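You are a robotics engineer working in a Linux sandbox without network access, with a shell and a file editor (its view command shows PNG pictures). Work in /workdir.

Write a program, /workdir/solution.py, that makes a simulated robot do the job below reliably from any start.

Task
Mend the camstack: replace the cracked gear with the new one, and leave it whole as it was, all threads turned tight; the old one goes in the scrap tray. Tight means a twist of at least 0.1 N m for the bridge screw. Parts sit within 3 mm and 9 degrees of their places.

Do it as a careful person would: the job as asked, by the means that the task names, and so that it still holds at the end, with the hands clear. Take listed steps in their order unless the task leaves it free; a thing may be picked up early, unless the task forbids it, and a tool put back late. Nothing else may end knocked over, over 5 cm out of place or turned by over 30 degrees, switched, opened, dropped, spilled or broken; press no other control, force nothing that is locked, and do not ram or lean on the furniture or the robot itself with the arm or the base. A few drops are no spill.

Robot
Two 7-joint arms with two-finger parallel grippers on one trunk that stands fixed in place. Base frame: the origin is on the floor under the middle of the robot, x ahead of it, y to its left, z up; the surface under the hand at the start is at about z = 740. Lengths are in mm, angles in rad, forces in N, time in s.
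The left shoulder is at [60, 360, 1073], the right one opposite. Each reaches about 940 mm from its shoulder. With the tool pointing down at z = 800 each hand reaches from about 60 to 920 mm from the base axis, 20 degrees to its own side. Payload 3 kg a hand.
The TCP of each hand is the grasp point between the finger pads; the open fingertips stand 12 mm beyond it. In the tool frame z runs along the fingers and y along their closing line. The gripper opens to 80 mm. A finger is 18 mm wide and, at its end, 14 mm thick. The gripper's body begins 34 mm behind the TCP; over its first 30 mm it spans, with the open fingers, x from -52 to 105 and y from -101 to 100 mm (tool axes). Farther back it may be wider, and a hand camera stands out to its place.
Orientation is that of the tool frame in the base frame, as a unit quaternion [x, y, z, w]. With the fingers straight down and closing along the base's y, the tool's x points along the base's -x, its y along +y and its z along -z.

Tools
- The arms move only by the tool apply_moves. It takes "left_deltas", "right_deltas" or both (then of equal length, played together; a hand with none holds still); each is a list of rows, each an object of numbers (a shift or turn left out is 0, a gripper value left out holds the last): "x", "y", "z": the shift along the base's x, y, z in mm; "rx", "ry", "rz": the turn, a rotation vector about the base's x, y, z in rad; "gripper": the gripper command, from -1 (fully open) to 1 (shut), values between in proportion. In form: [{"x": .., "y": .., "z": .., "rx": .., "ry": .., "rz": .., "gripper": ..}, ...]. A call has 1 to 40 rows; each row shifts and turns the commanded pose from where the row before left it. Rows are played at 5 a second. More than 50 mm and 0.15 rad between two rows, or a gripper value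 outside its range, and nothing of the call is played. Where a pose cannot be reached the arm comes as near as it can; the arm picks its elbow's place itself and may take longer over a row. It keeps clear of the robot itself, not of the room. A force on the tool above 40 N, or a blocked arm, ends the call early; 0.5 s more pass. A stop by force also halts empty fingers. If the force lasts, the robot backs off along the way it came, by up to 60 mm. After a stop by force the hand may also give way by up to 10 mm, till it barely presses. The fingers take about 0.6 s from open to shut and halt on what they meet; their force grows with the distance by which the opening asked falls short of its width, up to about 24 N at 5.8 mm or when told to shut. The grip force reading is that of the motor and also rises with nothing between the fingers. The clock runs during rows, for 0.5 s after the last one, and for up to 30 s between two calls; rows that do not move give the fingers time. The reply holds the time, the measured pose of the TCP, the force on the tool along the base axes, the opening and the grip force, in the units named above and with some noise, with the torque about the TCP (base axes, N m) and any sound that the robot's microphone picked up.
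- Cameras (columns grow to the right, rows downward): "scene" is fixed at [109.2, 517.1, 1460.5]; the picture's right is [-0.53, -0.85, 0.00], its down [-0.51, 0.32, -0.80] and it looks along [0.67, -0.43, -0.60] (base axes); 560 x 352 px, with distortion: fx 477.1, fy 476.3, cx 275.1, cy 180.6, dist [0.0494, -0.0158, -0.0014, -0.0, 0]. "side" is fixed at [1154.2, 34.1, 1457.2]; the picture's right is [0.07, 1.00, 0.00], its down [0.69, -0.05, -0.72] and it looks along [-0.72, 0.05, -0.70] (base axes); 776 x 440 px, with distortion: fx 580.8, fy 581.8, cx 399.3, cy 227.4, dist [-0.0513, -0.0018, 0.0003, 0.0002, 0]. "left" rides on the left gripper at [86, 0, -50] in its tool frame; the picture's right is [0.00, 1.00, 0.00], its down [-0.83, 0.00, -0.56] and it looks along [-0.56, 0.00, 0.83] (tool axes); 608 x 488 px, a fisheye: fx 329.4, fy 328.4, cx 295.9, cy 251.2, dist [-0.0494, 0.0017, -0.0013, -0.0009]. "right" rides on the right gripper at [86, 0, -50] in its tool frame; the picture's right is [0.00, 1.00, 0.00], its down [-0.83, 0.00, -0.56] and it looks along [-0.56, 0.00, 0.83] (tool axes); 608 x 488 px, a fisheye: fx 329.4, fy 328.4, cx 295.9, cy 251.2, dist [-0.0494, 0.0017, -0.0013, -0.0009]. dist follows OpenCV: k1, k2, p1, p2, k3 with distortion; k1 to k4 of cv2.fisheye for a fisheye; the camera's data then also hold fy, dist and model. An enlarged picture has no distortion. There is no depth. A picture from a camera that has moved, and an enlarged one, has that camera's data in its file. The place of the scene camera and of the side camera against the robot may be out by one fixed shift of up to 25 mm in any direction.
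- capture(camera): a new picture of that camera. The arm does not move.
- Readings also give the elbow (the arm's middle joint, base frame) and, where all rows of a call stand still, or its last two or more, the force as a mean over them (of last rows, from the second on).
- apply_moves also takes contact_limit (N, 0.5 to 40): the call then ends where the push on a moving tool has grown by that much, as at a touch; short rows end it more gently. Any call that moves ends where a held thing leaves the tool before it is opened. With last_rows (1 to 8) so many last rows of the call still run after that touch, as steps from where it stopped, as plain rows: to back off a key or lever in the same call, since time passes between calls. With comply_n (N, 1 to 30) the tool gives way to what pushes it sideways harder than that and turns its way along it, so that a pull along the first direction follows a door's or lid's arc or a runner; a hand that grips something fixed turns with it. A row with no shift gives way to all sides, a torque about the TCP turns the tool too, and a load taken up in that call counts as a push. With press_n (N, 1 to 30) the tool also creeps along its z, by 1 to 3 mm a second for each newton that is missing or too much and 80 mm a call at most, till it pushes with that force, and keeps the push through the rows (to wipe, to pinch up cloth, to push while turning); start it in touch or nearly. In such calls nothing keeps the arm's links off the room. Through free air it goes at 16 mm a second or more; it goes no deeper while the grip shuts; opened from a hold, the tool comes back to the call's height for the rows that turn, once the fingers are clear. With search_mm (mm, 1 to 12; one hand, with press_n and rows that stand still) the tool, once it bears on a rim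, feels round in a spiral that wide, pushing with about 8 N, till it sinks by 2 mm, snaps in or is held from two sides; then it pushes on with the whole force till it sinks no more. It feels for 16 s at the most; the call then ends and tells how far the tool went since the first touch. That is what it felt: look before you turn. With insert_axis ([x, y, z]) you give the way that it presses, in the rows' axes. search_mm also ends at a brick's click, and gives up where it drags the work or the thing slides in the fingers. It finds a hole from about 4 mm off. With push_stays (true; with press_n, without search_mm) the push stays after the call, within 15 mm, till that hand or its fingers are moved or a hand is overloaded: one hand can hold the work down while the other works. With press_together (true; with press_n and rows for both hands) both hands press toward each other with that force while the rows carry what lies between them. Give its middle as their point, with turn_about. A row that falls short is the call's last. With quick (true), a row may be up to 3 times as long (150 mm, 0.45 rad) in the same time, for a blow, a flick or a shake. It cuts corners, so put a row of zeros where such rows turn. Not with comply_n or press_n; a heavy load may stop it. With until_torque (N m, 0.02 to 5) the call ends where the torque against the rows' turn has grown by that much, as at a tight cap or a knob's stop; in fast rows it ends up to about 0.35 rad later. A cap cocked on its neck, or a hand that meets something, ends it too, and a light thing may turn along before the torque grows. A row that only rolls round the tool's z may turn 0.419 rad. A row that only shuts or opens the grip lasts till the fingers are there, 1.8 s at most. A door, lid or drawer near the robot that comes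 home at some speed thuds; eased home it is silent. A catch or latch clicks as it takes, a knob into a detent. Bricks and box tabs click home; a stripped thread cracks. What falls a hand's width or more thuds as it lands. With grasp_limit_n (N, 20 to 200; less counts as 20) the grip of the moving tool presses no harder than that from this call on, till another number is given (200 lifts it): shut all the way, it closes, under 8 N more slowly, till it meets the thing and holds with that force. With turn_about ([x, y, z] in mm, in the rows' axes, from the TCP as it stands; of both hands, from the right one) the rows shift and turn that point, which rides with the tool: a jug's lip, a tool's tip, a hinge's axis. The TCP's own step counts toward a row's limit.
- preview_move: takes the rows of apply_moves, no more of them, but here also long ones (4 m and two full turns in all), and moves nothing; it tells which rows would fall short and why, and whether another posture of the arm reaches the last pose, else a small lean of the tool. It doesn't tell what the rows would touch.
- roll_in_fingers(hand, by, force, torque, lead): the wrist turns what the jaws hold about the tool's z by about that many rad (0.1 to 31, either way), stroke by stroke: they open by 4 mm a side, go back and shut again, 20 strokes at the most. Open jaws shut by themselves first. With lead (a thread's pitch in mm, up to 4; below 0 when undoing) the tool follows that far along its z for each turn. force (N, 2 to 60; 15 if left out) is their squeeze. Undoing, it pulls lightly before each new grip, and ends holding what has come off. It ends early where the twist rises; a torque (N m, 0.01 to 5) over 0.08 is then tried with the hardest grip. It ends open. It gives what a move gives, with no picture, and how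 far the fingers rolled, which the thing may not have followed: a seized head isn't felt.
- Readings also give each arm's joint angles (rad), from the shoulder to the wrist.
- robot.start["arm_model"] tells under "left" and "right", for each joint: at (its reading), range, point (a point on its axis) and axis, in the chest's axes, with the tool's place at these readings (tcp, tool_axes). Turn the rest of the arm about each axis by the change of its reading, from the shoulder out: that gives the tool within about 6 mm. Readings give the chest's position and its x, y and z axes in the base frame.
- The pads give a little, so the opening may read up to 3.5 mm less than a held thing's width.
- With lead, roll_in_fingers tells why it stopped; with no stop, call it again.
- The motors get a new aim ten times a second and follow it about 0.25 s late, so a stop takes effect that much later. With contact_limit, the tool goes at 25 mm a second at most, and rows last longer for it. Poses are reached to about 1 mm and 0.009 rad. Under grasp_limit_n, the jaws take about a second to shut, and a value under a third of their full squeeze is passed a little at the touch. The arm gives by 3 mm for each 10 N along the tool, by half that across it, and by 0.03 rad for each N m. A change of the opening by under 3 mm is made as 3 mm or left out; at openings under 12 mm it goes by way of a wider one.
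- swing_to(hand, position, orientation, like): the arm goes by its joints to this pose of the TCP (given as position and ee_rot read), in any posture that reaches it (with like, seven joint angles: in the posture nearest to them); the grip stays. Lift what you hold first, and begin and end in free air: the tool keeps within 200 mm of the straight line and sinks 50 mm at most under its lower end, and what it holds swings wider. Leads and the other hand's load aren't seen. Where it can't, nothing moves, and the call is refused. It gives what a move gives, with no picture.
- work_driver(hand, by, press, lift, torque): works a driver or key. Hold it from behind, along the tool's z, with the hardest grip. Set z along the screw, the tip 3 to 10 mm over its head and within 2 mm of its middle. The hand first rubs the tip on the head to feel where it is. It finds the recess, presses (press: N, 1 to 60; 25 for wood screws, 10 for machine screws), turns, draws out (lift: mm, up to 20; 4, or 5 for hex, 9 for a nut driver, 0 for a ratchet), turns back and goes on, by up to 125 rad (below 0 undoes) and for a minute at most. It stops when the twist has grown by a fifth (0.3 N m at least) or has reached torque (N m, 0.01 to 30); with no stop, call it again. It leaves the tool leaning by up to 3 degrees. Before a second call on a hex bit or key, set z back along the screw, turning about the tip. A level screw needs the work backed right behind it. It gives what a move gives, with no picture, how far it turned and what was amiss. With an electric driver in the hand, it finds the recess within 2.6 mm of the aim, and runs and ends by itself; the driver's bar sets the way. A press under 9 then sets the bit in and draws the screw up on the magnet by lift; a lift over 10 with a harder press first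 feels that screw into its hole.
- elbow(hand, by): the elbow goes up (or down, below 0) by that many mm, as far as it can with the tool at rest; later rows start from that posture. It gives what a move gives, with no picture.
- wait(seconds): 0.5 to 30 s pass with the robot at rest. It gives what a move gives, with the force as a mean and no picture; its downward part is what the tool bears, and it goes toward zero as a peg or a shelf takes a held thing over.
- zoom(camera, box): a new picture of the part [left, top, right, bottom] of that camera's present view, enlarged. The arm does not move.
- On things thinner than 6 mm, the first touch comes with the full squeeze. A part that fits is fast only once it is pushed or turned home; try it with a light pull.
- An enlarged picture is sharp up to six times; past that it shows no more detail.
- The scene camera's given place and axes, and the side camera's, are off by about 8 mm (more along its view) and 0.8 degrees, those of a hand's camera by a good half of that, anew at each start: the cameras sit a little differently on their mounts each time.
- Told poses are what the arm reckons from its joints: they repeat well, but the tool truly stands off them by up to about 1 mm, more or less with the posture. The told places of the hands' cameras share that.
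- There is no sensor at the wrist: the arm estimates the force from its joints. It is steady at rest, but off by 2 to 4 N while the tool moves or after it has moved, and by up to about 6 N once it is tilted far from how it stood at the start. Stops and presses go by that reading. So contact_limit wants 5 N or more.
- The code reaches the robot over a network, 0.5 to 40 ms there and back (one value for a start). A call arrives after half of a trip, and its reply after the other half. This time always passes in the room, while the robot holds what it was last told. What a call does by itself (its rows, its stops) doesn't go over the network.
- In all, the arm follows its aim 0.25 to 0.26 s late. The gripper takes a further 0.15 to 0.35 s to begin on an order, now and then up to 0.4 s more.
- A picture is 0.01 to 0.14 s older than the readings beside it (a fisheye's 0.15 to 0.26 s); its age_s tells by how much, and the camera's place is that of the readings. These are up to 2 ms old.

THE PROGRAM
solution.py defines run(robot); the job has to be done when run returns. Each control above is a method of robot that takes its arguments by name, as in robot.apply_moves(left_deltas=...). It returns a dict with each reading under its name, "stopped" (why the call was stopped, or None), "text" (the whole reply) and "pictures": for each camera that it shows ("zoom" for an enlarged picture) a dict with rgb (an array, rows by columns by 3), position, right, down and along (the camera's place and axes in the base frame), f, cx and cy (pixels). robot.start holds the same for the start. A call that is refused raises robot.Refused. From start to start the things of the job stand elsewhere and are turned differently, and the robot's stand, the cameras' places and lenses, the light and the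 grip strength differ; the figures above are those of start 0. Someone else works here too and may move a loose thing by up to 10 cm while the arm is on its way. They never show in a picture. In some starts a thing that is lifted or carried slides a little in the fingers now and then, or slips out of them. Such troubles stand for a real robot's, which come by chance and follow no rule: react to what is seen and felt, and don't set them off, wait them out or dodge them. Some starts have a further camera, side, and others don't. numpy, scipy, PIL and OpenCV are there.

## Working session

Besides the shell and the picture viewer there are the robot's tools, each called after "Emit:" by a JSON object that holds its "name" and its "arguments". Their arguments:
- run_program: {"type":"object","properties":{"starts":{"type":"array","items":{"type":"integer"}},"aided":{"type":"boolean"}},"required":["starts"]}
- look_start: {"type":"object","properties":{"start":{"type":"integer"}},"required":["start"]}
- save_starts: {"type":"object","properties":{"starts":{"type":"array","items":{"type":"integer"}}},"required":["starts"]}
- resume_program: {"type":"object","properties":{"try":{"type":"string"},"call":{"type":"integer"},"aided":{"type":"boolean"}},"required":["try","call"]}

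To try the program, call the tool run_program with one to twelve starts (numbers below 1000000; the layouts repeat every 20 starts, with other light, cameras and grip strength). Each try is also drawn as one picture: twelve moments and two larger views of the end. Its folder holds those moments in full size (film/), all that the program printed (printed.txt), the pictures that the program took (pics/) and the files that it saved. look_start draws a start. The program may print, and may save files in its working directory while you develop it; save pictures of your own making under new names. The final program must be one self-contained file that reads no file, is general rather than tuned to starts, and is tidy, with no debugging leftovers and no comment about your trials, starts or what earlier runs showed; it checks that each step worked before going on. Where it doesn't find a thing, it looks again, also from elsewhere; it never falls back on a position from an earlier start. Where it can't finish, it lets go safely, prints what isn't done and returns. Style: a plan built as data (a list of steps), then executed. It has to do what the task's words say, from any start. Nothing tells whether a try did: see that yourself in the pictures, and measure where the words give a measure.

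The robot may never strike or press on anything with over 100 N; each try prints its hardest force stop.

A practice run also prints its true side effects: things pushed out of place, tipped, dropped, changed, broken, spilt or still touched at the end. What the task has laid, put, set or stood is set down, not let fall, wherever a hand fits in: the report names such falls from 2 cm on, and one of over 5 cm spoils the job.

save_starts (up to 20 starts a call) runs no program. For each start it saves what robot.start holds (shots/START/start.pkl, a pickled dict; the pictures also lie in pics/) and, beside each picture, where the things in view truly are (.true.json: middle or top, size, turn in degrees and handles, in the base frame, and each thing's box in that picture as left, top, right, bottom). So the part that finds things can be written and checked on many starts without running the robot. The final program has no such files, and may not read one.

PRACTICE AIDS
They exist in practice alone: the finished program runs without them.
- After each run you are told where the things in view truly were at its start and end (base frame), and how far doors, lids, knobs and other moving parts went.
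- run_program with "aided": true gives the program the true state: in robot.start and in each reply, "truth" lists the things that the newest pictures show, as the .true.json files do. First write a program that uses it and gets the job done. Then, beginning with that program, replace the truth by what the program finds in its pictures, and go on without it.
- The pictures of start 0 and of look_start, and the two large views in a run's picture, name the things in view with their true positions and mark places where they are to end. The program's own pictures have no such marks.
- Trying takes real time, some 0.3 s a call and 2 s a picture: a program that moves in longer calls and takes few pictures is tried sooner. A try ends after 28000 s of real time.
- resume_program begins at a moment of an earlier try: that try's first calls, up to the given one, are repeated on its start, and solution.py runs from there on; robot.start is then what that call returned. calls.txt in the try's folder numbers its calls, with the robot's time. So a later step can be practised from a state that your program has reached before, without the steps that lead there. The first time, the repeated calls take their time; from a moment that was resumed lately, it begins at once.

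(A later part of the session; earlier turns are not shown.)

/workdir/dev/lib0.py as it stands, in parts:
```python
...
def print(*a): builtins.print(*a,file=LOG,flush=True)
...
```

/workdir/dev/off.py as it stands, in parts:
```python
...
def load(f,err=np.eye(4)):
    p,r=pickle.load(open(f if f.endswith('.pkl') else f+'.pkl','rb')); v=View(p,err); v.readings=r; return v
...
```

View /workdir/runs/023_start4/film.png

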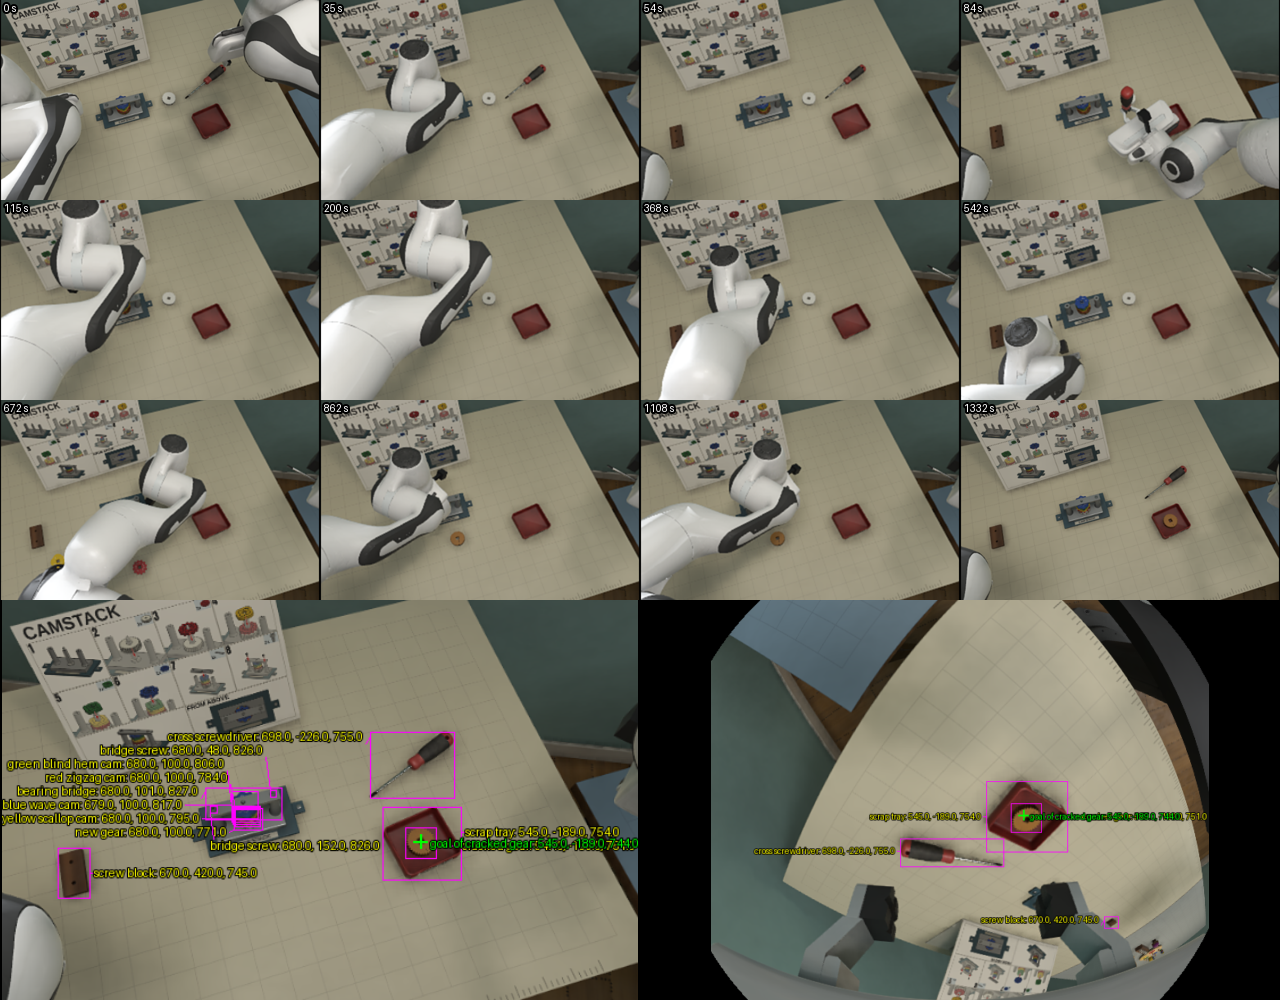

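```bash
cd /workdir; python3 - <<'E'
import pickle,glob
for f in sorted(glob.glob('runs/023_start4/v0*.pkl')):
    d=pickle.load(open(f,'rb'))
    s=[(t['centre'],t['yaw'],t['tilt']) for t in d['truth'] if t['name']=='bridge screw']
    if s: print(f[-8:-4],s)
E
for n in 2 12 3; do echo; echo START $n; grep -n -B8 -A1 '!! FAILED' runs/023_start$n/log.txt | cut -c1-250 | head -120; done
```

```text
v001 [([680.0, 152.0, 826.0], -90.0, 0), ([680.0, 48.0, 826.0], -90.0, 0)]
v002 [([680.0, 152.0, 826.0], -90.0, 0), ([680.0, 48.0, 826.0], -90.0, 0)]
v003 [([680.0, 152.0, 826.0], -90.0, 0), ([680.0, 48.0, 826.0], -90.0, 0)]
v004 [([680.0, 152.0, 826.0], -90.0, 0), ([680.0, 48.0, 826.0], -90.0, 0)]
v005 [([680.0, 152.0, 826.0], -90.0, 0), ([680.0, 48.0, 826.0], -90.0, 0)]
v006 [([680.0, 152.0, 826.0], -90.0, 0), ([680.0, 48.0, 826.0], -90.0, 0)]
v007 [([680.0, 152.0, 826.0], -90.0, 0), ([680.0, 48.0, 826.0], -90.0, 0)]
v008 [([680.0, 152.0, 826.0], -90.0, 0), ([680.0, 48.0, 826.0], -90.0, 0)]
v009 [([680.0, 152.0, 826.0], -90.0, 0), ([680.0, 48.0, 826.0], -90.0, 0)]
v010 [([680.0, 152.0, 826.0], -90.0, 0), ([680.0, 48.0, 826.0], -90.0, 0)]
v011 [([680.0, 152.0, 826.0], -90.0, 0), ([680.0, 48.0, 826.0], -90.0, 0)]
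v012 [([680.0, 152.0, 826.0], -90.0, 0), ([680.0, 48.0, 826.0], -90.0, 0)]
v013 [([680.0, 152.0, 826.0], -90.0, 0), ([680.0, 48.0, 826.0], -90.0, 0)]
v014 [([680.0, 152.0, 826.0], -90.0, 0), ([680.0, 48.0, 826.0], -90.0, 0)]
v015 [([680.0, 152.0, 826.0], -90.0, 0), ([680.0, 48.0, 826.0], -90.0, 0)]
v016 [([680.0, 152.0, 826.0], -90.0, 0), ([680.0, 48.0, 826.0], -90.0, 0)]
v017 [([680.0, 152.0, 826.0], -90.0, 0), ([680.0, 48.0, 826.0], -90.0, 0)]
v018 [([680.0, 152.0, 826.0], -90.0, 0), ([680.0, 48.0, 826.0], -90.0, 0)]
v019 [([680.0, 152.0, 826.0], -90.0, 0), ([680.0, 48.0, 826.0], -90.0, 0)]
v020 [([680.0, 152.0, 826.0], -90.0, 0), ([680.0, 48.0, 826.0], -90.0, 0)]
v021 [([680.0, 152.0, 826.0], -90.0, 0), ([680.0, 48.0, 826.0], -90.0, 0)]
v022 [([680.0, 152.0, 826.0], -90.0, 0), ([680.0, 48.0, 826.0], -90.0, 0)]
v023 [([680.0, 152.0, 826.0], -90.0, 0), ([680.0, 48.0, 826.0], -90.0, 0)]
v024 [([680.0, 152.0, 827.0], 81.0, 0), ([680.0, 48.0, 826.0], -90.0, 0)]
v025 [([680.0, 152.0, 827.0], 81.0, 0), ([680.0, 48.0, 826.0], -90.0, 0)]
v026 [([680.0, 152.0, 827.0], 81.0, 0), ([680.0, 48.0, 826.0], -90.0, 0)]
v027 [([680.0, 152.0, 827.0], 81.0, 0), ([680.0, 48.0, 826.0], -90.0, 0)]
v028 [([680.0, 152.0, 827.0], 81.0, 0), ([680.0, 48.0, 827.0], 75.0, 0)]
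v029 [([680.0, 152.0, 827.0], 81.0, 0), ([680.0, 48.0, 827.0], 75.0, 0)]
v030 [([680.0, 153.0, 831.0], -113.0, 0), ([680.0, 48.0, 831.0], -107.0, 0)]
v031 [([520.0, 273.0, 786.0], -113.0, 4), ([520.0, 169.0, 779.0], -107.0, 4)]
v032 [([521.0, 272.0, 748.0], -112.0, 0), ([522.0, 168.0, 748.0], -107.0, 0)]
v033 [([521.0, 272.0, 748.0], -112.0, 0), ([522.0, 168.0, 748.0], -107.0, 0)]
v034 [([521.0, 272.0, 748.0], -112.0, 0), ([522.0, 168.0, 748.0], -107.0, 0)]
v035 [([521.0, 272.0, 748.0], -112.0, 0), ([522.0, 168.0, 748.0], -107.0, 0)]
v036 [([521.0, 272.0, 748.0], -112.0, 0), ([522.0, 168.0, 748.0], -107.0, 0)]
v037 [([521.0, 272.0, 748.0], -112.0, 0), ([522.0, 168.0, 748.0], -107.0, 0)]
v038 [([521.0, 272.0, 748.0], -112.0, 0), ([522.0, 168.0, 748.0], -107.0, 0)]
v039 [([521.0, 272.0, 748.0], -112.0, 0), ([522.0, 168.0, 748.0], -107.0, 0)]
v040 [([521.0, 272.0, 748.0], -112.0, 0), ([522.0, 168.0, 748.0], -107.0, 0)]
v041 [([521.0, 272.0, 748.0], -112.0, 0), ([522.0, 168.0, 748.0], -107.0, 0)]
v042 [([521.0, 272.0, 748.0], -112.0, 0), ([522.0, 168.0, 748.0], -107.0, 0)]
v043 [([521.0, 272.0, 748.0], -112.0, 0), ([522.0, 168.0, 748.0], -107.0, 0)]
v044 [([521.0, 272.0, 748.0], -112.0, 0), ([522.0, 168.0, 748.0], -107.0, 0)]
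v045 [([521.0, 272.0, 748.0], -112.0, 0), ([522.0, 168.0, 748.0], -107.0, 0)]
v046 [([521.0, 272.0, 748.0], -112.0, 0), ([522.0, 168.0, 748.0], -107.0, 0)]
v047 [([521.0, 272.0, 748.0], -112.0, 0), ([522.0, 168.0, 748.0], -107.0, 0)]
v048 [([521.0, 272.0, 748.0], -112.0, 0), ([522.0, 168.0, 748.0], -107.0, 0)]
v049 [([521.0, 272.0, 748.0], -112.0, 0), ([522.0, 168.0, 748.0], -107.0, 0)]
v050 [([521.0, 272.0, 748.0], -112.0, 0), ([522.0, 168.0, 748.0], -107.0, 0)]
v051 [([521.0, 272.0, 748.0], -112.0, 0), ([522.0, 168.0, 748.0], -107.0, 0)]
v052 [([521.0, 272.0, 748.0], -112.0, 0), ([522.0, 168.0, 748.0], -107.0, 0)]
v053 [([521.0, 272.0, 748.0], -112.0, 0), ([522.0, 168.0, 748.0], -107.0, 0)]
v054 [([521.0, 272.0, 748.0], -112.0, 0), ([522.0, 168.0, 748.0], -107.0, 0)]
v055 [([521.0, 272.0, 748.0], -112.0, 0), ([522.0, 168.0, 748.0], -107.0, 0)]
v056 [([521.0, 272.0, 748.0], -112.0, 0), ([522.0, 168.0, 748.0], -107.0, 0)]
v057 [([521.0, 272.0, 748.0], -112.0, 0), ([522.0, 168.0, 748.0], -107.0, 0)]
v058 [([521.0, 272.0, 748.0], -112.0, 0), ([522.0, 168.0, 748.0], -107.0, 0)]
v059 [([681.0, 153.0, 844.0], -112.0, 0), ([681.0, 49.0, 844.0], -107.0, 0)]
v060 [([680.0, 152.0, 831.0], -111.0, 0), ([680.0, 48.0, 831.0], -109.0, 0)]
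v061 [([680.0, 152.0, 827.0], 82.0, 0), ([680.0, 48.0, 827.0], -74.0, 0)]
v062 [([680.0, 152.0, 827.0], 82.0, 0), ([680.0, 48.0, 827.0], -74.0, 0)]
v063 [([680.0, 152.0, 827.0], 82.0, 0), ([680.0, 48.0, 827.0], -74.0, 0)]
v064 [([680.0, 152.0, 827.0], 82.0, 0), ([680.0, 48.0, 827.0], -74.0, 0)]
v065 [([680.0, 152.0, 826.0], 82.0, 0), ([680.0, 48.0, 827.0], -74.0, 0)]
v066 [([680.0, 152.0, 826.0], 82.0, 0), ([680.0, 48.0, 827.0], -74.0, 0)]
v067 [([680.0, 152.0, 826.0], 43.0, 0), ([680.0, 48.0, 827.0], -74.0, 0)]
v068 [([680.0, 152.0, 826.0], 43.0, 0), ([680.0, 48.0, 827.0], -74.0, 0)]
v069 [([680.0, 152.0, 826.0], 43.0, 0), ([680.0, 48.0, 827.0], -74.0, 0)]
v070 [([680.0, 152.0, 826.0], 43.0, 0), ([680.0, 48.0, 827.0], -74.0, 0)]
v071 [([680.0, 152.0, 826.0], 43.0, 0), ([680.0, 48.0, 826.0], 48.0, 0)]
v072 [([680.0, 152.0, 826.0], 43.0, 0), ([680.0, 48.0, 826.0], 48.0, 0)]
v073 [([680.0, 152.0, 826.0], 43.0, 0), ([680.0, 48.0, 826.0], 48.0, 0)]
v074 [([680.0, 152.0, 826.0], 43.0, 0), ([680.0, 48.0, 826.0], 48.0, 0)]
v075 [([680.0, 152.0, 826.0], 43.0, 0), ([680.0, 48.0, 826.0], 48.0, 0)]
v076 [([680.0, 152.0, 826.0], 43.0, 0), ([680.0, 48.0, 826.0], 48.0, 0)]
v077 [([680.0, 152.0, 826.0], 43.0, 0), ([680.0, 48.0, 826.0], 48.0, 0)]
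v078 [([680.0, 152.0, 826.0], 43.0, 0), ([680.0, 48.0, 826.0], 48.0, 0)]

START 2
188-      #180 l mv (619.9 299.3 750.6 y-90.5 l0.2) err [ 1.3 -0.4  3.6] 0.2 w 48.6 F [0.4, 0.6, 0.9] touch
189-      #182 l mv (620.0 299.2 844.2 y-90.6 l0.2) err [ 0.4 -0.2  0.1] 0.0 w 55.6 F [0.5, -0.5, -0.4] 
190-== step 13 take off the red cam t 614.2 call 182
191-   pick left red cam (722.0 50.5 793.6 y179.2 l40.0)
192-      #183 l mv (620.4 299.0 879.3 y-90.6 l0.2) err [ 0.1 -0.8 -0.1] 0.0 w 55.6 F [1.0, 0.8, 0.5] 
193-      #184 l mv (664.1 51.3 879.3 y179.2 l40.0) err [ 0.8  1.  -0.1] 0.3 w 55.6 F [0.9, 0.3, -0.5] 
194-      #185 l mv (664.1 51.3 862.5 y179.2 l40.0) err [-0.3  0.2 -0. ] 0.4 w 55.6 F [1.5, 0.1, 0.5] 
195-    v035 l inspect red cam 0.51 NO (730.0 49.1 778.1 y-0.6) moved [ 1.1 -1.3  0. ] [0.  0.  0.2] T[730.0, 50.0, 784.0] y-90 t0
196:!! FAILED take off the red cam : the red cam is not where it was t 620.2
197-      #187 l mv (663.8 51.5 884.4 y178.8 l40.0) err [ 0.2  0.1 -0.4] 0.5 w 79.4 F [2.2, 0.3, -0.8] 
--
209-    v045 l inspect red cam 0.13 NO (665.7 -239.4 740.1 y-7.1) moved [  0.7 -14.4   0. ] [ 0.   0.  -6.3] T[730.0, 50.0, 784.0] y-90 t0
210-      #203 l mv (480.0 400.0 1060.0 y-39.6 l0.0) err [ 0.3  0.5 -0.5] 0.2 w 79.4 F [2.1, 0.0, 0.6] 
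211-      #204 r mv (680.0 -120.0 1070.0 y90.0 l0.0) err [ 0.  -1.3  1.1] 0.3 w 4.9 F [0.1, -0.7, -0.7] 
212-      #206 r mv (480.0 -400.0 1060.0 y39.5 l0.0) err [-0.5  0.   0. ] 0.1 w 4.9 F [0.2, -1.1, -0.5] 
213-      #207 l mv (520.0 200.0 1050.0 y-160.0 l0.0) err [ 0.1 -0.4 -0.4] 0.2 w 79.4 F [1.0, 0.3, -0.4] 
214-    v048 l inspect red cam 0.16 NO (595.3 -170.9 740.1 y5.7) moved [10.3 14.1  0. ] [0.  0.  6.6] T[730.0, 50.0, 784.0] y-90 t0
215-    v049 l inspect red cam 0.14 NO (646.5 -175.6 740.1 y37.2) moved [-8.5 14.4  0. ] [ 0.   0.  38.1] T[730.0, 50.0, 784.0] y-90 t0
216-    v050 l inspect red cam 0.19 NO (651.2 -243.8 740.1 y33.9) moved [-13.8 -13.8   0. ] [ 0.   0.  34.7] T[730.0, 50.0, 784.0] y-90 t0
217:!! FAILED take off the red cam : the red cam is nowhere to be seen t 678.9
218-      #212 l mv (590.0 230.0 1090.0 y0.0 l0.0) err [0.2 0.4 0.1] 0.3 w 79.4 F [0.8, 0.5, 0.2] 
--
229-    v060 l inspect red cam 0.12 NO (665.8 -238.8 740.1 y-10.3) moved [  0.8 -13.8   0. ] [ 0.   0.  -9.4] T[730.0, 50.0, 784.0] y-90 t0
230-      #227 l mv (480.0 400.0 1060.0 y-39.6 l0.0) err [ 0.2 -0.3  1.4] 0.2 w 79.4 F [1.7, 1.0, 0.0] 
231-      #228 r mv (680.0 -120.0 1070.0 y90.0 l0.0) err [-0.2  0.1 -0.4] 0.3 w 4.9 F [0.3, -0.8, -0.1] 
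232-      #230 r mv (480.0 -400.0 1060.0 y39.5 l0.0) err [-0.5 -0.7  0.2] 0.4 w 4.9 F [0.1, -1.7, -0.9] 
233-      #231 l mv (520.0 200.0 1050.0 y-160.0 l0.0) err [ 0.2 -0.6 -0.1] 0.4 w 79.4 F [3.4, 1.1, -1.0] 
234-    v063 l inspect red cam 0.14 NO (595.7 -172.3 740.1 y2.5) moved [10.7 12.7  0. ] [0.  0.  3.4] T[730.0, 50.0, 784.0] y-90 t0
235-    v064 l inspect red cam 0.14 NO (655.4 -175.3 740.1 y39.0) moved [ 5.4 14.7  0. ] [ 0.   0.  39.8] T[730.0, 50.0, 784.0] y-90 t0
236-    v065 l inspect red cam 0.19 NO (651.1 -239.4 740.1 y35.7) moved [-13.9  -9.4   0. ] [ 0.   0.  36.5] T[730.0, 50.0, 784.0] y-90 t0
237:!! FAILED take off the red cam : the red cam is nowhere to be seen t 740.0
238-      #236 l mv (590.0 230.0 1090.0 y0.0 l0.0) err [ 0.4 -0.4  0. ] 0.4 w 79.4 F [1.7, -0.1, -0.8] 
--
249-    v075 l inspect red cam 0.12 NO (665.8 -238.1 740.1 y-6.6) moved [  0.8 -13.1   0. ] [ 0.   0.  -5.8] T[730.0, 50.0, 784.0] y-90 t0
250-      #251 l mv (480.0 400.0 1060.0 y-39.6 l0.0) err [-0.6  0.4  0. ] 0.2 w 79.4 F [1.4, 0.3, 0.7] 
251-      #252 r mv (680.0 -120.0 1070.0 y90.0 l0.0) err [ 0.5 -1.4  0.5] 0.2 w 4.9 F [0.3, -0.9, -0.6] 
252-      #254 r mv (480.0 -400.0 1060.0 y39.5 l0.0) err [-0.8  0.5 -1. ] 0.3 w 4.9 F [0.2, -0.1, 0.0] 
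253-      #255 l mv (520.0 200.0 1050.0 y-160.0 l0.0) err [0.  0.  0.9] 0.3 w 79.4 F [1.5, 1.0, -1.1] 
254-    v078 l inspect red cam 0.13 NO (639.7 -175.4 740.1 y42.3) moved [-10.3  14.6   0. ] [ 0.   0.  43.1] T[730.0, 50.0, 784.0] y-90 t0
255-    v079 l inspect red cam 0.16 NO (598.2 -171.1 740.1 y6.4) moved [13.2 13.9  0. ] [0.  0.  7.3] T[730.0, 50.0, 784.0] y-90 t0
256-    v080 l inspect red cam 0.20 NO (650.6 -242.0 740.1 y30.9) moved [-14.4 -12.    0. ] [ 0.   0.  31.8] T[730.0, 50.0, 784.0] y-90 t0
257:!! FAILED take off the red cam : the red cam is nowhere to be seen t 806.5

START 12
188-      #180 l mv (621.0 300.3 750.6 y-95.0 l0.5) err [0.8 0.5 3.5] 0.3 w 48.4 F [-0.3, 0.8, -0.5] touch
189-      #182 l mv (621.4 300.0 844.2 y-94.8 l0.7) err [-0.2 -0.6 -0.7] 0.0 w 55.4 F [-0.4, -0.2, 0.2] 
190-== step 13 take off the red cam t 620.8 call 182
191-   pick left red cam (721.3 49.0 793.3 y179.2 l40.0)
192-      #183 l mv (621.2 299.4 878.4 y-94.8 l0.7) err [ 0.6 -0.2  0.5] 0.0 w 55.4 F [0.5, 0.8, -0.2] 
193-      #184 l mv (663.5 49.8 878.4 y179.2 l40.0) err [-0.4 -0.4  0.7] 0.1 w 55.4 F [-0.4, 0.5, -1.2] 
194-      #185 l mv (663.5 49.8 862.2 y179.2 l40.0) err [-0.3  0.2 -0.1] 0.1 w 55.4 F [0.2, -0.8, -0.4] 
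195-    v038 l inspect red cam 0.51 NO (729.5 49.6 777.8 y-0.2) moved [1.2 0.7 0. ] [0.  0.  0.6] T[730.0, 50.0, 784.0] y-90 t0
196:!! FAILED take off the red cam : the red cam is not where it was t 626.6
197-      #187 l mv (663.2 50.0 884.0 y179.1 l39.9) err [ 0.8 -0.4 -0.1] 0.1 w 80.1 F [0.3, -1.4, -1.4] 
--
211-    v050 l inspect red cam 0.13 NO (681.0 -171.5 739.8 y-9.1) moved [11.   8.5  0. ] [ 0.   0.  -8.3] T[730.0, 50.0, 784.0] y-90 t0
212-      #205 l mv (480.0 400.0 1060.0 y-39.6 l0.0) err [-0.3  0.2  0.8] 0.3 w 80.1 F [-1.2, 0.2, -0.9] 
213-      #206 r mv (680.0 -120.0 1070.0 y90.0 l0.0) err [ 0.3 -0.5 -0.6] 0.4 w 5.1 F [-0.9, 2.3, 0.4] 
214-      #208 r mv (480.0 -400.0 1060.0 y39.5 l0.0) err [ 0.1  0.4 -0.1] 0.2 w 5.1 F [-1.3, 0.0, 0.3] 
215-      #209 l mv (520.0 200.0 1050.0 y-160.0 l0.0) err [ 0.3 -0.2 -0.2] 0.2 w 80.1 F [0.2, 1.1, -0.6] 
216-    v053 l inspect red cam 0.16 NO (646.2 -105.5 739.8 y-45.6) moved [-13.8  14.5   0. ] [  0.    0.  -44.8] T[730.0, 50.0, 784.0] y-90 t0
217-    v054 l inspect red cam 0.18 NO (601.4 -110.4 739.8 y39.2) moved [11.4 14.6  0. ] [ 0.   0.  40.1] T[730.0, 50.0, 784.0] y-90 t0
218-    v055 l inspect red cam 0.20 NO (650.5 -174.5 739.8 y39.3) moved [-14.5 -14.5   0. ] [ 0.   0.  40.1] T[730.0, 50.0, 784.0] y-90 t0
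219:!! FAILED take off the red cam : the red cam is nowhere to be seen t 691.7
220-      #214 l mv (590.0 230.0 1090.0 y0.0 l0.0) err [ 0.4  0.1 -0.5] 0.4 w 80.1 F [-0.3, 0.1, 0.0] 
--
233-    v067 l inspect red cam 0.15 NO (678.4 -171.5 739.8 y-7.6) moved [8.4 8.5 0. ] [ 0.   0.  -6.7] T[730.0, 50.0, 784.0] y-90 t0
234-      #231 l mv (480.0 400.0 1060.0 y-39.6 l0.0) err [-0.3 -0.2  0.1] 0.4 w 80.1 F [0.6, -0.4, -0.5] 
235-      #232 r mv (680.0 -120.0 1070.0 y90.0 l0.0) err [-0.2 -0.1 -0.3] 0.3 w 5.1 F [-0.8, 0.8, -1.4] 
236-      #234 r mv (480.0 -400.0 1060.0 y39.5 l0.0) err [-1.  -0.4  0.7] 0.3 w 5.1 F [0.1, 1.8, 1.6] 
237-      #235 l mv (520.0 200.0 1050.0 y-160.0 l0.0) err [-0.1  0.1 -0.3] 0.5 w 80.1 F [0.6, 0.0, -0.3] 
238-    v070 l inspect red cam 0.17 NO (644.7 -105.5 739.8 y-43.7) moved [-10.3  14.5   0. ] [  0.    0.  -42.9] T[730.0, 50.0, 784.0] y-90 t0
239-    v071 l inspect red cam 0.18 NO (577.5 -111.5 739.8 y7.8) moved [-12.5  13.5   0. ] [0.  0.  8.7] T[730.0, 50.0, 784.0] y-90 t0
240-    v072 l inspect red cam 0.19 NO (658.5 -172.8 739.8 y30.8) moved [-11.5 -12.8   0. ] [ 0.   0.  31.7] T[730.0, 50.0, 784.0] y-90 t0
241:!! FAILED take off the red cam : the red cam is nowhere to be seen t 763.6
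242-      #240 l mv (590.0 230.0 1090.0 y0.0 l0.0) err [0.2 0.3 0. ] 0.4 w 80.1 F [0.9, 0.7, -0.9] 
--
255-    v084 l inspect red cam 0.14 NO (681.5 -172.6 739.8 y-13.6) moved [11.5  2.4  0. ] [  0.    0.  -12.7] T[730.0, 50.0, 784.0] y-90 t0
256-      #257 l mv (480.0 400.0 1060.0 y-39.6 l0.0) err [-0.4 -0.4  0.6] 0.2 w 80.1 F [0.1, -0.3, 1.0] 
257-      #258 r mv (680.0 -120.0 1070.0 y90.0 l0.0) err [ 0.3 -0.8  1.1] 0.4 w 5.1 F [-0.2, 2.0, -1.4] 
258-      #260 r mv (480.0 -400.0 1060.0 y39.5 l0.0) err [-0.5 -0.2 -0.2] 0.4 w 5.1 F [0.1, 1.2, 1.7] 
259-      #261 l mv (520.0 200.0 1050.0 y-160.0 l0.0) err [0.1 0.3 0.1] 0.3 w 80.1 F [1.6, 0.2, -1.9] 
260-    v087 l inspect red cam 0.16 NO (644.9 -107.1 739.8 y-42.0) moved [-10.1  12.9   0. ] [  0.    0.  -41.2] T[730.0, 50.0, 784.0] y-90 t0
261-    v088 l inspect red cam 0.15 NO (577.5 -111.4 739.8 y14.7) moved [-12.5  13.6   0. ] [ 0.   0.  15.6] T[730.0, 50.0, 784.0] y-90 t0
262-    v089 l inspect red cam 0.19 NO (651.8 -174.3 739.8 y40.2) moved [-13.2 -14.3   0. ] [ 0.  0. 41.] T[730.0, 50.0, 784.0] y-90 t0
263:!! FAILED take off the red cam : the red cam is nowhere to be seen t 834.4

START 3
35-== step 4 lay out the new gear t 72.2 call 36
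36-   pick right new gear (745.0 -125.8 759.6 y67.0 l0.0)
37-      #37 r mv (745.0 -125.8 867.5 y67.0 l0.0) err [-0.5  0.8 -0.1] 0.2 w 64.0 F [0.3, -1.6, 0.2] 
38-      #38 r mv (745.0 -125.8 849.6 y67.0 l0.0) err [0.5 0.  0.8] 0.2 w 64.0 F [-0.2, -0.7, 0.0] 
39-    v018 r inspect new gear 0.84 OK (747.6 -123.3 740.1 y22.2) moved [2.6 2.5 0. ] [0.  0.  0.2] T[747.0, -124.0, 747.0] y112 t0
40-      #40 r mv (747.6 -123.3 819.6 y67.2 l0.0) err [ 0.2 -0.8  0.4] 0.4 w 64.0 F [0.5, 1.0, -1.2] 
41-      #41 r mv (747.6 -123.3 759.6 y67.2 l0.0) err [-0.4  0.4 -0.3] 0.4 w 64.0 F [1.4, -0.4, 0.6] 
42-      #44 r mv (747.3 -122.5 849.3 y67.0 l0.2) err [ 0.  -0.4  0. ] 0.1 w 63.8 F [-1.0, 0.3, -0.7] 
43:!! FAILED lay out the new gear : the fingers did not get hold of the new gear t 87.8
44-   pick right new gear (747.6 -123.3 759.6 y67.2 l0.0)
45-      #45 r mv (747.3 -122.9 867.5 y67.0 l0.3) err [ 0.1  0.  -0.4] 0.1 w 63.8 F [0.0, 0.6, -0.6] 
46-      #46 r mv (747.6 -123.3 867.5 y67.2 l0.0) err [-0.2  0.4 -0. ] 0.5 w 63.8 F [0.4, 0.4, -0.4] 
47-      #47 r mv (747.6 -123.3 849.6 y67.2 l0.0) err [-0.3 -0.1  0.1] 0.3 w 63.8 F [0.1, -0.1, 1.1] 
48-    v019 r inspect new gear 0.06 NO (740.9 -116.1 740.1 y10.3) moved [-6.6  7.2  0. ] [  0.    0.  -11.9] T[829.0, -166.0, 747.0] y112 t0
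49:!! FAILED lay out the new gear : the new gear is not where it was t 91.2
50-      #49 r mv (747.3 -123.4 867.5 y67.0 l0.2) err [ 0.  -0.3  0.3] 0.0 w 63.8 F [-0.2, -0.9, 0.4] 
--
115-== step 7 unscrew the left screw t 259.6 call 111
116-      #112 l mv (558.8 -18.5 1038.0 y-160.1 l0.8) err [-0.7  0.6  0.1] 0.4 w 32.2 F [1.1, -0.8, -0.9] 
117-    v037 l inspect screwdriver 0.73 OK (561.4 -18.3 973.1 y-52.9) moved [ 0.9 -0.9  2.7] [-0.1 -0.1 -0. ] T[557.0, -19.0, 971.0] y-156 t87 in tool [ 2.1  1.4 65. ]
118-      #114 l mv (558.1 -17.7 1035.3 y-160.1 l0.7) err [ 0.8 -0.6  0.6] 0.4 w 32.2 F [-0.9, 0.0, 0.3] 
119-      #115 r mv (484.6 -47.4 950.8 y-160.0 l89.4) err [0.1 0.1 0.9] 0.2 w 30.2 F [1.9, 1.9, -2.0] 
120-      #116 r mv (559.8 -20.1 950.0 y-160.0 l89.4) err [ 0.2 -0.   0.1] 0.2 w 30.2 F [-2.2, 1.2, -2.9] 
121-      #119 l mv (558.4 -17.7 1100.5 y-160.0 l0.7) err [ 0.2 -0.7 -0.1] 0.0 w 54.2 F [-0.9, -0.6, 0.4] 
122-      #120 r mv (480.0 -400.0 1060.0 y39.5 l0.0) err [ 63.1 301.2 -87.1] 137.3 w 5.2 F [-0.8, 2.5, -2.3] SHORT
123:!! FAILED unscrew the left screw : the right hand did not get to its aim (out of reach) t 279.8
124-      #121 r mv (480.0 -400.0 1060.0 y39.5 l0.0) err [0.5 1.4 0.2] 0.6 w 5.2 F [1.3, 0.3, -2.1] 
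--
228-   pick left red cam (673.2 49.8 793.6 y179.8 l40.0)
229-      #219 l mv (558.8 319.0 879.4 y-90.5 l0.3) err [0.  0.8 0. ] 0.1 w 55.8 F [0.0, 0.2, 0.7] 
230-      #220 l mv (615.3 50.0 879.4 y179.8 l40.0) err [-0.2 -1.  -0.2] 0.5 w 55.8 F [-1.0, -0.6, 0.5] 
231-      #221 l mv (615.3 50.0 862.5 y179.8 l40.0) err [-0.3  0.6  0.4] 0.4 w 55.8 F [-0.5, -0.3, 1.4] 
232-    v046 l inspect red cam 0.70 OK (680.3 48.8 778.1 y-0.0) moved [ 0.1 -1.   0. ] [0.  0.  0.1] T[680.0, 50.0, 784.0] y-90 t0
233-      #223 l mv (634.7 48.9 839.6 y180.0 l40.0) err [ 0.7 -0.2 -0.7] 0.3 w 55.8 F [-0.8, -0.9, 1.7] 
234-      #224 l mv (673.3 48.8 793.6 y180.0 l40.0) err [-10.4   0.4  12.6] 0.3 w 55.5 F [0.7, -0.2, 0.0] touch
235-      #226 l mv (605.1 49.4 875.2 y-179.9 l39.9) err [-0.2  0.   0. ] 0.1 w 55.8 F [0.1, -2.0, 0.7] 
236:!! FAILED take off the red cam : the fingers did not get hold of the red cam t 679.3
237-   pick left red cam (673.3 48.8 793.6 y180.0 l40.0)
238-      #227 l mv (615.4 48.9 870.5 y180.0 l40.0) err [-0.3  0.1  0.3] 0.3 w 55.8 F [-1.2, -1.9, 1.1] 
239-      #228 l mv (615.4 48.9 862.5 y180.0 l40.0) err [-0.3 -0.2 -0. ] 0.3 w 55.8 F [0.1, -1.2, 1.7] 
240-    v047 l inspect red cam 0.67 OK (680.4 49.1 778.1 y0.1) moved [0.2 0.3 0. ] [0.  0.  0.1] T[680.0, 50.0, 784.0] y-90 t0
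241-      #230 l mv (634.9 49.1 839.6 y-179.9 l40.0) err [ 0.8  0.5 -0.6] 0.3 w 55.8 F [-0.3, -1.0, 1.7] 
242-      #231 l mv (673.4 49.1 793.6 y-179.9 l40.0) err [-11.5  -0.4  13. ] 0.3 w 55.8 F [-1.2, -1.5, 1.7] touch
243-      #233 l mv (604.1 48.7 875.7 y-179.8 l40.0) err [ 0.2 -0.3  0.6] 0.1 w 55.8 F [0.6, -1.7, 0.8] 
244:!! FAILED take off the red cam : the fingers did not get hold of the red cam t 687.1
245-   pick left red cam (673.4 49.1 793.6 y-179.9 l40.0)
246-      #234 l mv (615.6 49.1 870.5 y-179.9 l40.0) err [ 0.9  0.5 -0. ] 0.5 w 55.8 F [-1.1, -1.6, 1.4] 
247-      #235 l mv (615.6 49.1 862.5 y-179.9 l40.0) err [-0.9 -0.5  0.1] 0.3 w 55.8 F [-0.2, -0.9, 2.1] 
248-    v048 l inspect red cam 0.70 OK (680.2 48.6 778.1 y-0.0) moved [-0.3 -0.5  0. ] [ 0.   0.  -0.1] T[680.0, 50.0, 784.0] y-90 t0
249-      #237 l mv (634.6 48.7 839.6 y180.0 l40.0) err [-0.1  0.  -0.3] 0.4 w 55.8 F [-0.8, -1.4, 1.0] 
250-      #238 l mv (673.2 48.6 793.6 y180.0 l40.0) err [-10.1   0.6  12. ] 0.3 w 55.5 F [0.2, -0.3, 1.9] touch
251-      #240 l mv (605.3 49.6 874.6 y179.8 l40.0) err [ 0.2 -0.1 -0.2] 0.0 w 55.8 F [0.9, -0.6, 1.7] 
252:!! FAILED take off the red cam : the fingers did not get hold of the red cam t 695.1
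253-   pick left red cam (673.2 48.6 793.6 y180.0 l40.0)
--
268-   pick left cracked gear (673.2 49.8 776.6 y179.8 l40.0)
269-      #255 l mv (615.2 281.1 870.4 y179.8 l39.4) err [0.6 0.3 1. ] 0.2 w 55.5 F [-0.4, -1.7, 0.8] 
270-      #256 l mv (615.3 50.0 870.4 y179.8 l40.0) err [-0.7 -0.8 -0.8] 0.4 w 55.5 F [0.1, -0.1, 1.3] 
271-      #257 l mv (615.3 50.0 845.5 y179.8 l40.0) err [ 0.2  0.6 -0.4] 0.2 w 55.5 F [0.5, -1.8, 1.1] 
272-    v051 l inspect cracked gear 0.67 OK (680.5 49.9 764.1 y-11.7) moved [0.3 0.1 0. ] [  0.    0.  -11.6] T[680.0, 51.0, 771.0] y-90 t0
273-      #259 l mv (635.9 59.2 822.6 y168.3 l40.0) err [0.4 0.3 0.5] 0.2 w 55.5 F [-0.4, -1.7, 1.8] 
274-      #260 l mv (673.6 51.3 776.6 y168.3 l40.0) err [-9.7  0.1  9.7] 0.2 w 55.2 F [-3.4, -2.0, 2.5] touch
275-      #262 l mv (607.3 63.2 855.3 y168.2 l40.0) err [1.3 1.4 0.4] 0.2 w 55.5 F [0.5, -1.4, 0.4] 
276:!! FAILED take off the cracked gear : the fingers did not get hold of the cracked gear t 726.8
277-   pick left cracked gear (673.6 51.3 776.6 y168.3 l40.0)
278-      #263 l mv (608.6 64.6 870.4 y168.0 l40.0) err [ 0.1  0.3 -0.3] 0.0 w 55.5 F [-0.2, -1.3, -0.4] 
279-      #264 l mv (617.0 63.1 870.4 y168.3 l40.0) err [-0.5 -0.1  0.5] 0.3 w 55.5 F [-0.2, -1.9, 0.6] 
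280-      #265 l mv (617.0 63.1 845.5 y168.3 l40.0) err [ 0.2 -0.2 -0. ] 0.5 w 55.5 F [-0.5, -1.2, 1.6] 
281-    v052 l inspect cracked gear 0.63 OK (680.3 49.2 764.1 y-23.0) moved [-0.2 -0.7  0. ] [  0.    0.  -11.3] T[680.0, 50.0, 771.0] y-90 t0
282-      #267 l mv (638.3 67.0 822.6 y157.0 l40.0) err [ 0.1  0.1 -0.2] 0.4 w 55.5 F [-0.7, -2.6, 1.6] 
283-      #268 l mv (673.8 51.9 776.6 y157.0 l40.0) err [-20.7   6.2  23.6] 0.6 w 55.2 F [-2.3, -3.2, 1.5] touch
284-      #270 l mv (600.2 80.3 869.7 y157.5 l39.6) err [2.3 1.5 0. ] 0.6 w 55.5 F [0.1, -2.1, 1.3] 
285:!! FAILED take off the cracked gear : the fingers did not get hold of the cracked gear t 735.5
286-   pick left cracked gear (673.8 51.9 776.6 y157.0 l40.0)
287-      #271 l mv (602.5 81.8 870.4 y157.3 l40.1) err [-0.4 -0.1  0.4] 0.0 w 55.5 F [-0.3, -2.1, 0.8] 
288-      #272 l mv (620.6 74.6 870.4 y157.0 l40.0) err [-0.2  0.2 -0.3] 0.5 w 55.5 F [-1.2, -1.0, 1.4] 
289-      #273 l mv (620.6 74.6 845.5 y157.0 l40.0) err [ 0.5 -0.4  0.4] 0.3 w 55.5 F [-0.5, -0.2, 1.6] 
290-    v053 l inspect cracked gear 0.58 NO (679.8 47.5 764.1 y-34.3) moved [-0.5 -1.7  0. ] [  0.    0.  -11.3] T[680.0, 50.0, 771.0] y-90 t0
291:!! FAILED take off the cracked gear : the cracked gear is not where it was t 738.4
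292-      #275 l mv (621.1 74.2 885.2 y157.3 l40.1) err [0.2 0.4 0.4] 0.0 w 80.0 F [0.8, -1.7, 0.6] 
--
296-      #280 l mv (480.0 400.0 1060.0 y-39.6 l0.0) err [-0.1 -0.6 -0.7] 0.3 w 80.0 F [0.2, -1.8, 1.1] 
297-      #281 r mv (620.0 -230.0 1090.0 y0.0 l0.0) err [ 0.3 -0.4  0.2] 0.2 w 5.2 F [0.7, 0.8, -0.8] 
298-      #283 r mv (480.0 -400.0 1060.0 y39.5 l0.0) err [-0.8  0.5 -0.2] 0.4 w 5.2 F [1.3, 0.8, -0.6] 
299-      #284 l mv (680.0 20.0 1070.0 y-90.0 l0.0) err [ 0.  -0.2 -0.3] 0.3 w 80.0 F [0.1, -0.7, -0.1] 
300-      #286 l mv (480.0 400.0 1060.0 y-39.6 l0.0) err [-0.1  0.   0.1] 0.5 w 80.0 F [0.4, -1.0, 0.7] 
301-      #287 r mv (680.0 -120.0 1070.0 y90.0 l0.0) err [ 1.  -0.9 -0.3] 0.4 w 5.2 F [-0.5, 0.0, -1.4] 
302-      #289 r mv (480.0 -400.0 1060.0 y39.5 l0.0) err [-0.4  0.2  0. ] 0.2 w 5.2 F [1.3, 0.3, -1.7] 
303-      #290 l mv (520.0 200.0 1050.0 y-160.0 l0.0) err [-0.3  0.1 -1. ] 0.2 w 80.0 F [-0.5, 2.4, 1.7] 
304:!! FAILED take off the cracked gear : the cracked gear is nowhere to be seen t 776.3
```

```bash
cd /workdir; grep -A24 '== step 13' runs/023_start4/log.txt | cut -c1-250
```

```text
== step 13 take off the red cam t 608.0 call 182
   pick left red cam (672.5 99.6 793.7 y-179.9 l40.0)
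      #183 l mv (560.2 359.4 879.3 y-90.1 l0.3) err [ 0.3 -0.2  0.3] 0.0 w 55.7 F [2.4, -1.3, -0.6] 
      #184 l mv (614.7 99.5 879.3 y-179.9 l40.0) err [ 0.5 -0.7  0.5] 0.2 w 55.7 F [0.7, 0.3, 1.2] 
      #185 l mv (614.7 99.5 862.6 y-179.9 l40.0) err [0.  0.8 0.3] 0.2 w 55.7 F [1.3, -1.1, 0.1] 
    v038 l inspect red cam 0.74 OK (679.7 99.9 778.2 y0.1) moved [0.2 0.4 0. ] [0.  0.  0.1] T[680.0, 100.0, 784.0] y-90 t0
      #187 l mv (634.1 99.8 839.7 y-179.9 l40.0) err [-0.5  0.2 -0.7] 0.4 w 55.7 F [1.0, 0.7, 0.8] 
      #188 l mv (672.7 99.9 793.7 y-179.9 l40.0) err [-10.2  -0.8  11.6] 0.5 w 55.7 F [0.6, -2.1, 1.9] touch
      #190 l mv (604.3 98.9 873.9 y-180.0 l40.4) err [-0.2  0.7  0.3] 0.0 w 55.7 F [2.8, -1.0, 0.7] 
!! FAILED take off the red cam : the fingers did not get hold of the red cam t 620.0
   pick left red cam (672.7 99.9 793.7 y-179.9 l40.0)
      #191 l mv (614.8 99.8 870.6 y-179.9 l40.0) err [-0.1 -0.5 -0.1] 0.4 w 55.7 F [0.7, -1.3, 1.0] 
      #192 l mv (614.8 99.8 862.6 y-179.9 l40.0) err [ 0.6 -0.   0.2] 0.3 w 55.7 F [0.0, -0.6, 0.5] 
    v039 l inspect red cam 0.75 OK (679.7 100.0 778.2 y0.1) moved [0.  0.1 0. ] [ 0.  0. -0.] T[680.0, 100.0, 784.0] y-90 t0
      #194 l mv (634.1 99.9 839.7 y-179.9 l40.0) err [ 0.3  0.8 -0.8] 0.4 w 55.7 F [1.3, -1.7, 0.4] 
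      #195 l mv (672.7 100.0 793.7 y-179.9 l40.0) err [-0.8 -0.5  1.1] 0.3 w 55.4 F [1.2, 0.9, 1.6] 
   picked w 48.3
      #197 l mv (672.0 100.0 860.0 y-179.6 l40.3) err [ 0.5 -1.  -1. ] 0.2 w 48.3 F [-0.5, -2.0, 0.4] 
      #198 l mv (672.5 99.0 872.1 y-179.8 l40.2) err [-0.3  0.   0.6] 0.0 w 48.3 F [1.5, -1.7, -2.9] 
      #199 l mv (452.3 100.0 872.1 y-179.8 l40.3) err [-0.2  0.1 -0.7] 0.1 w 48.3 F [2.9, -0.5, 1.2] 
      #200 l mv (452.3 100.0 797.0 y-179.8 l40.3) err [-0.2  0.2 -0. ] 0.1 w 48.3 F [3.0, -0.7, 1.6] 
    v040 l inspect red cam 0.90 OK (459.6 99.8 780.6 y-0.2) moved [-0.2 -0.4  0.4] [-0.2 -0.2 -0.1] T[460.0, 100.0, 786.0] y-90 t0 in tool [-4.9  0.5 17.3]
      #202 l mv (452.6 100.3 750.6 y-179.7 l40.1) err [-0.2 -0.5  6. ] 0.3 w 48.3 F [2.8, -1.8, 2.7] touch
      #204 l mv (394.1 98.9 825.1 y-179.9 l40.4) err [-0.   0.5  0. ] 0.0 w 55.4 F [2.7, -1.7, 1.7] 
== step 14 take off the cracked gear t 640.5 call 204
```

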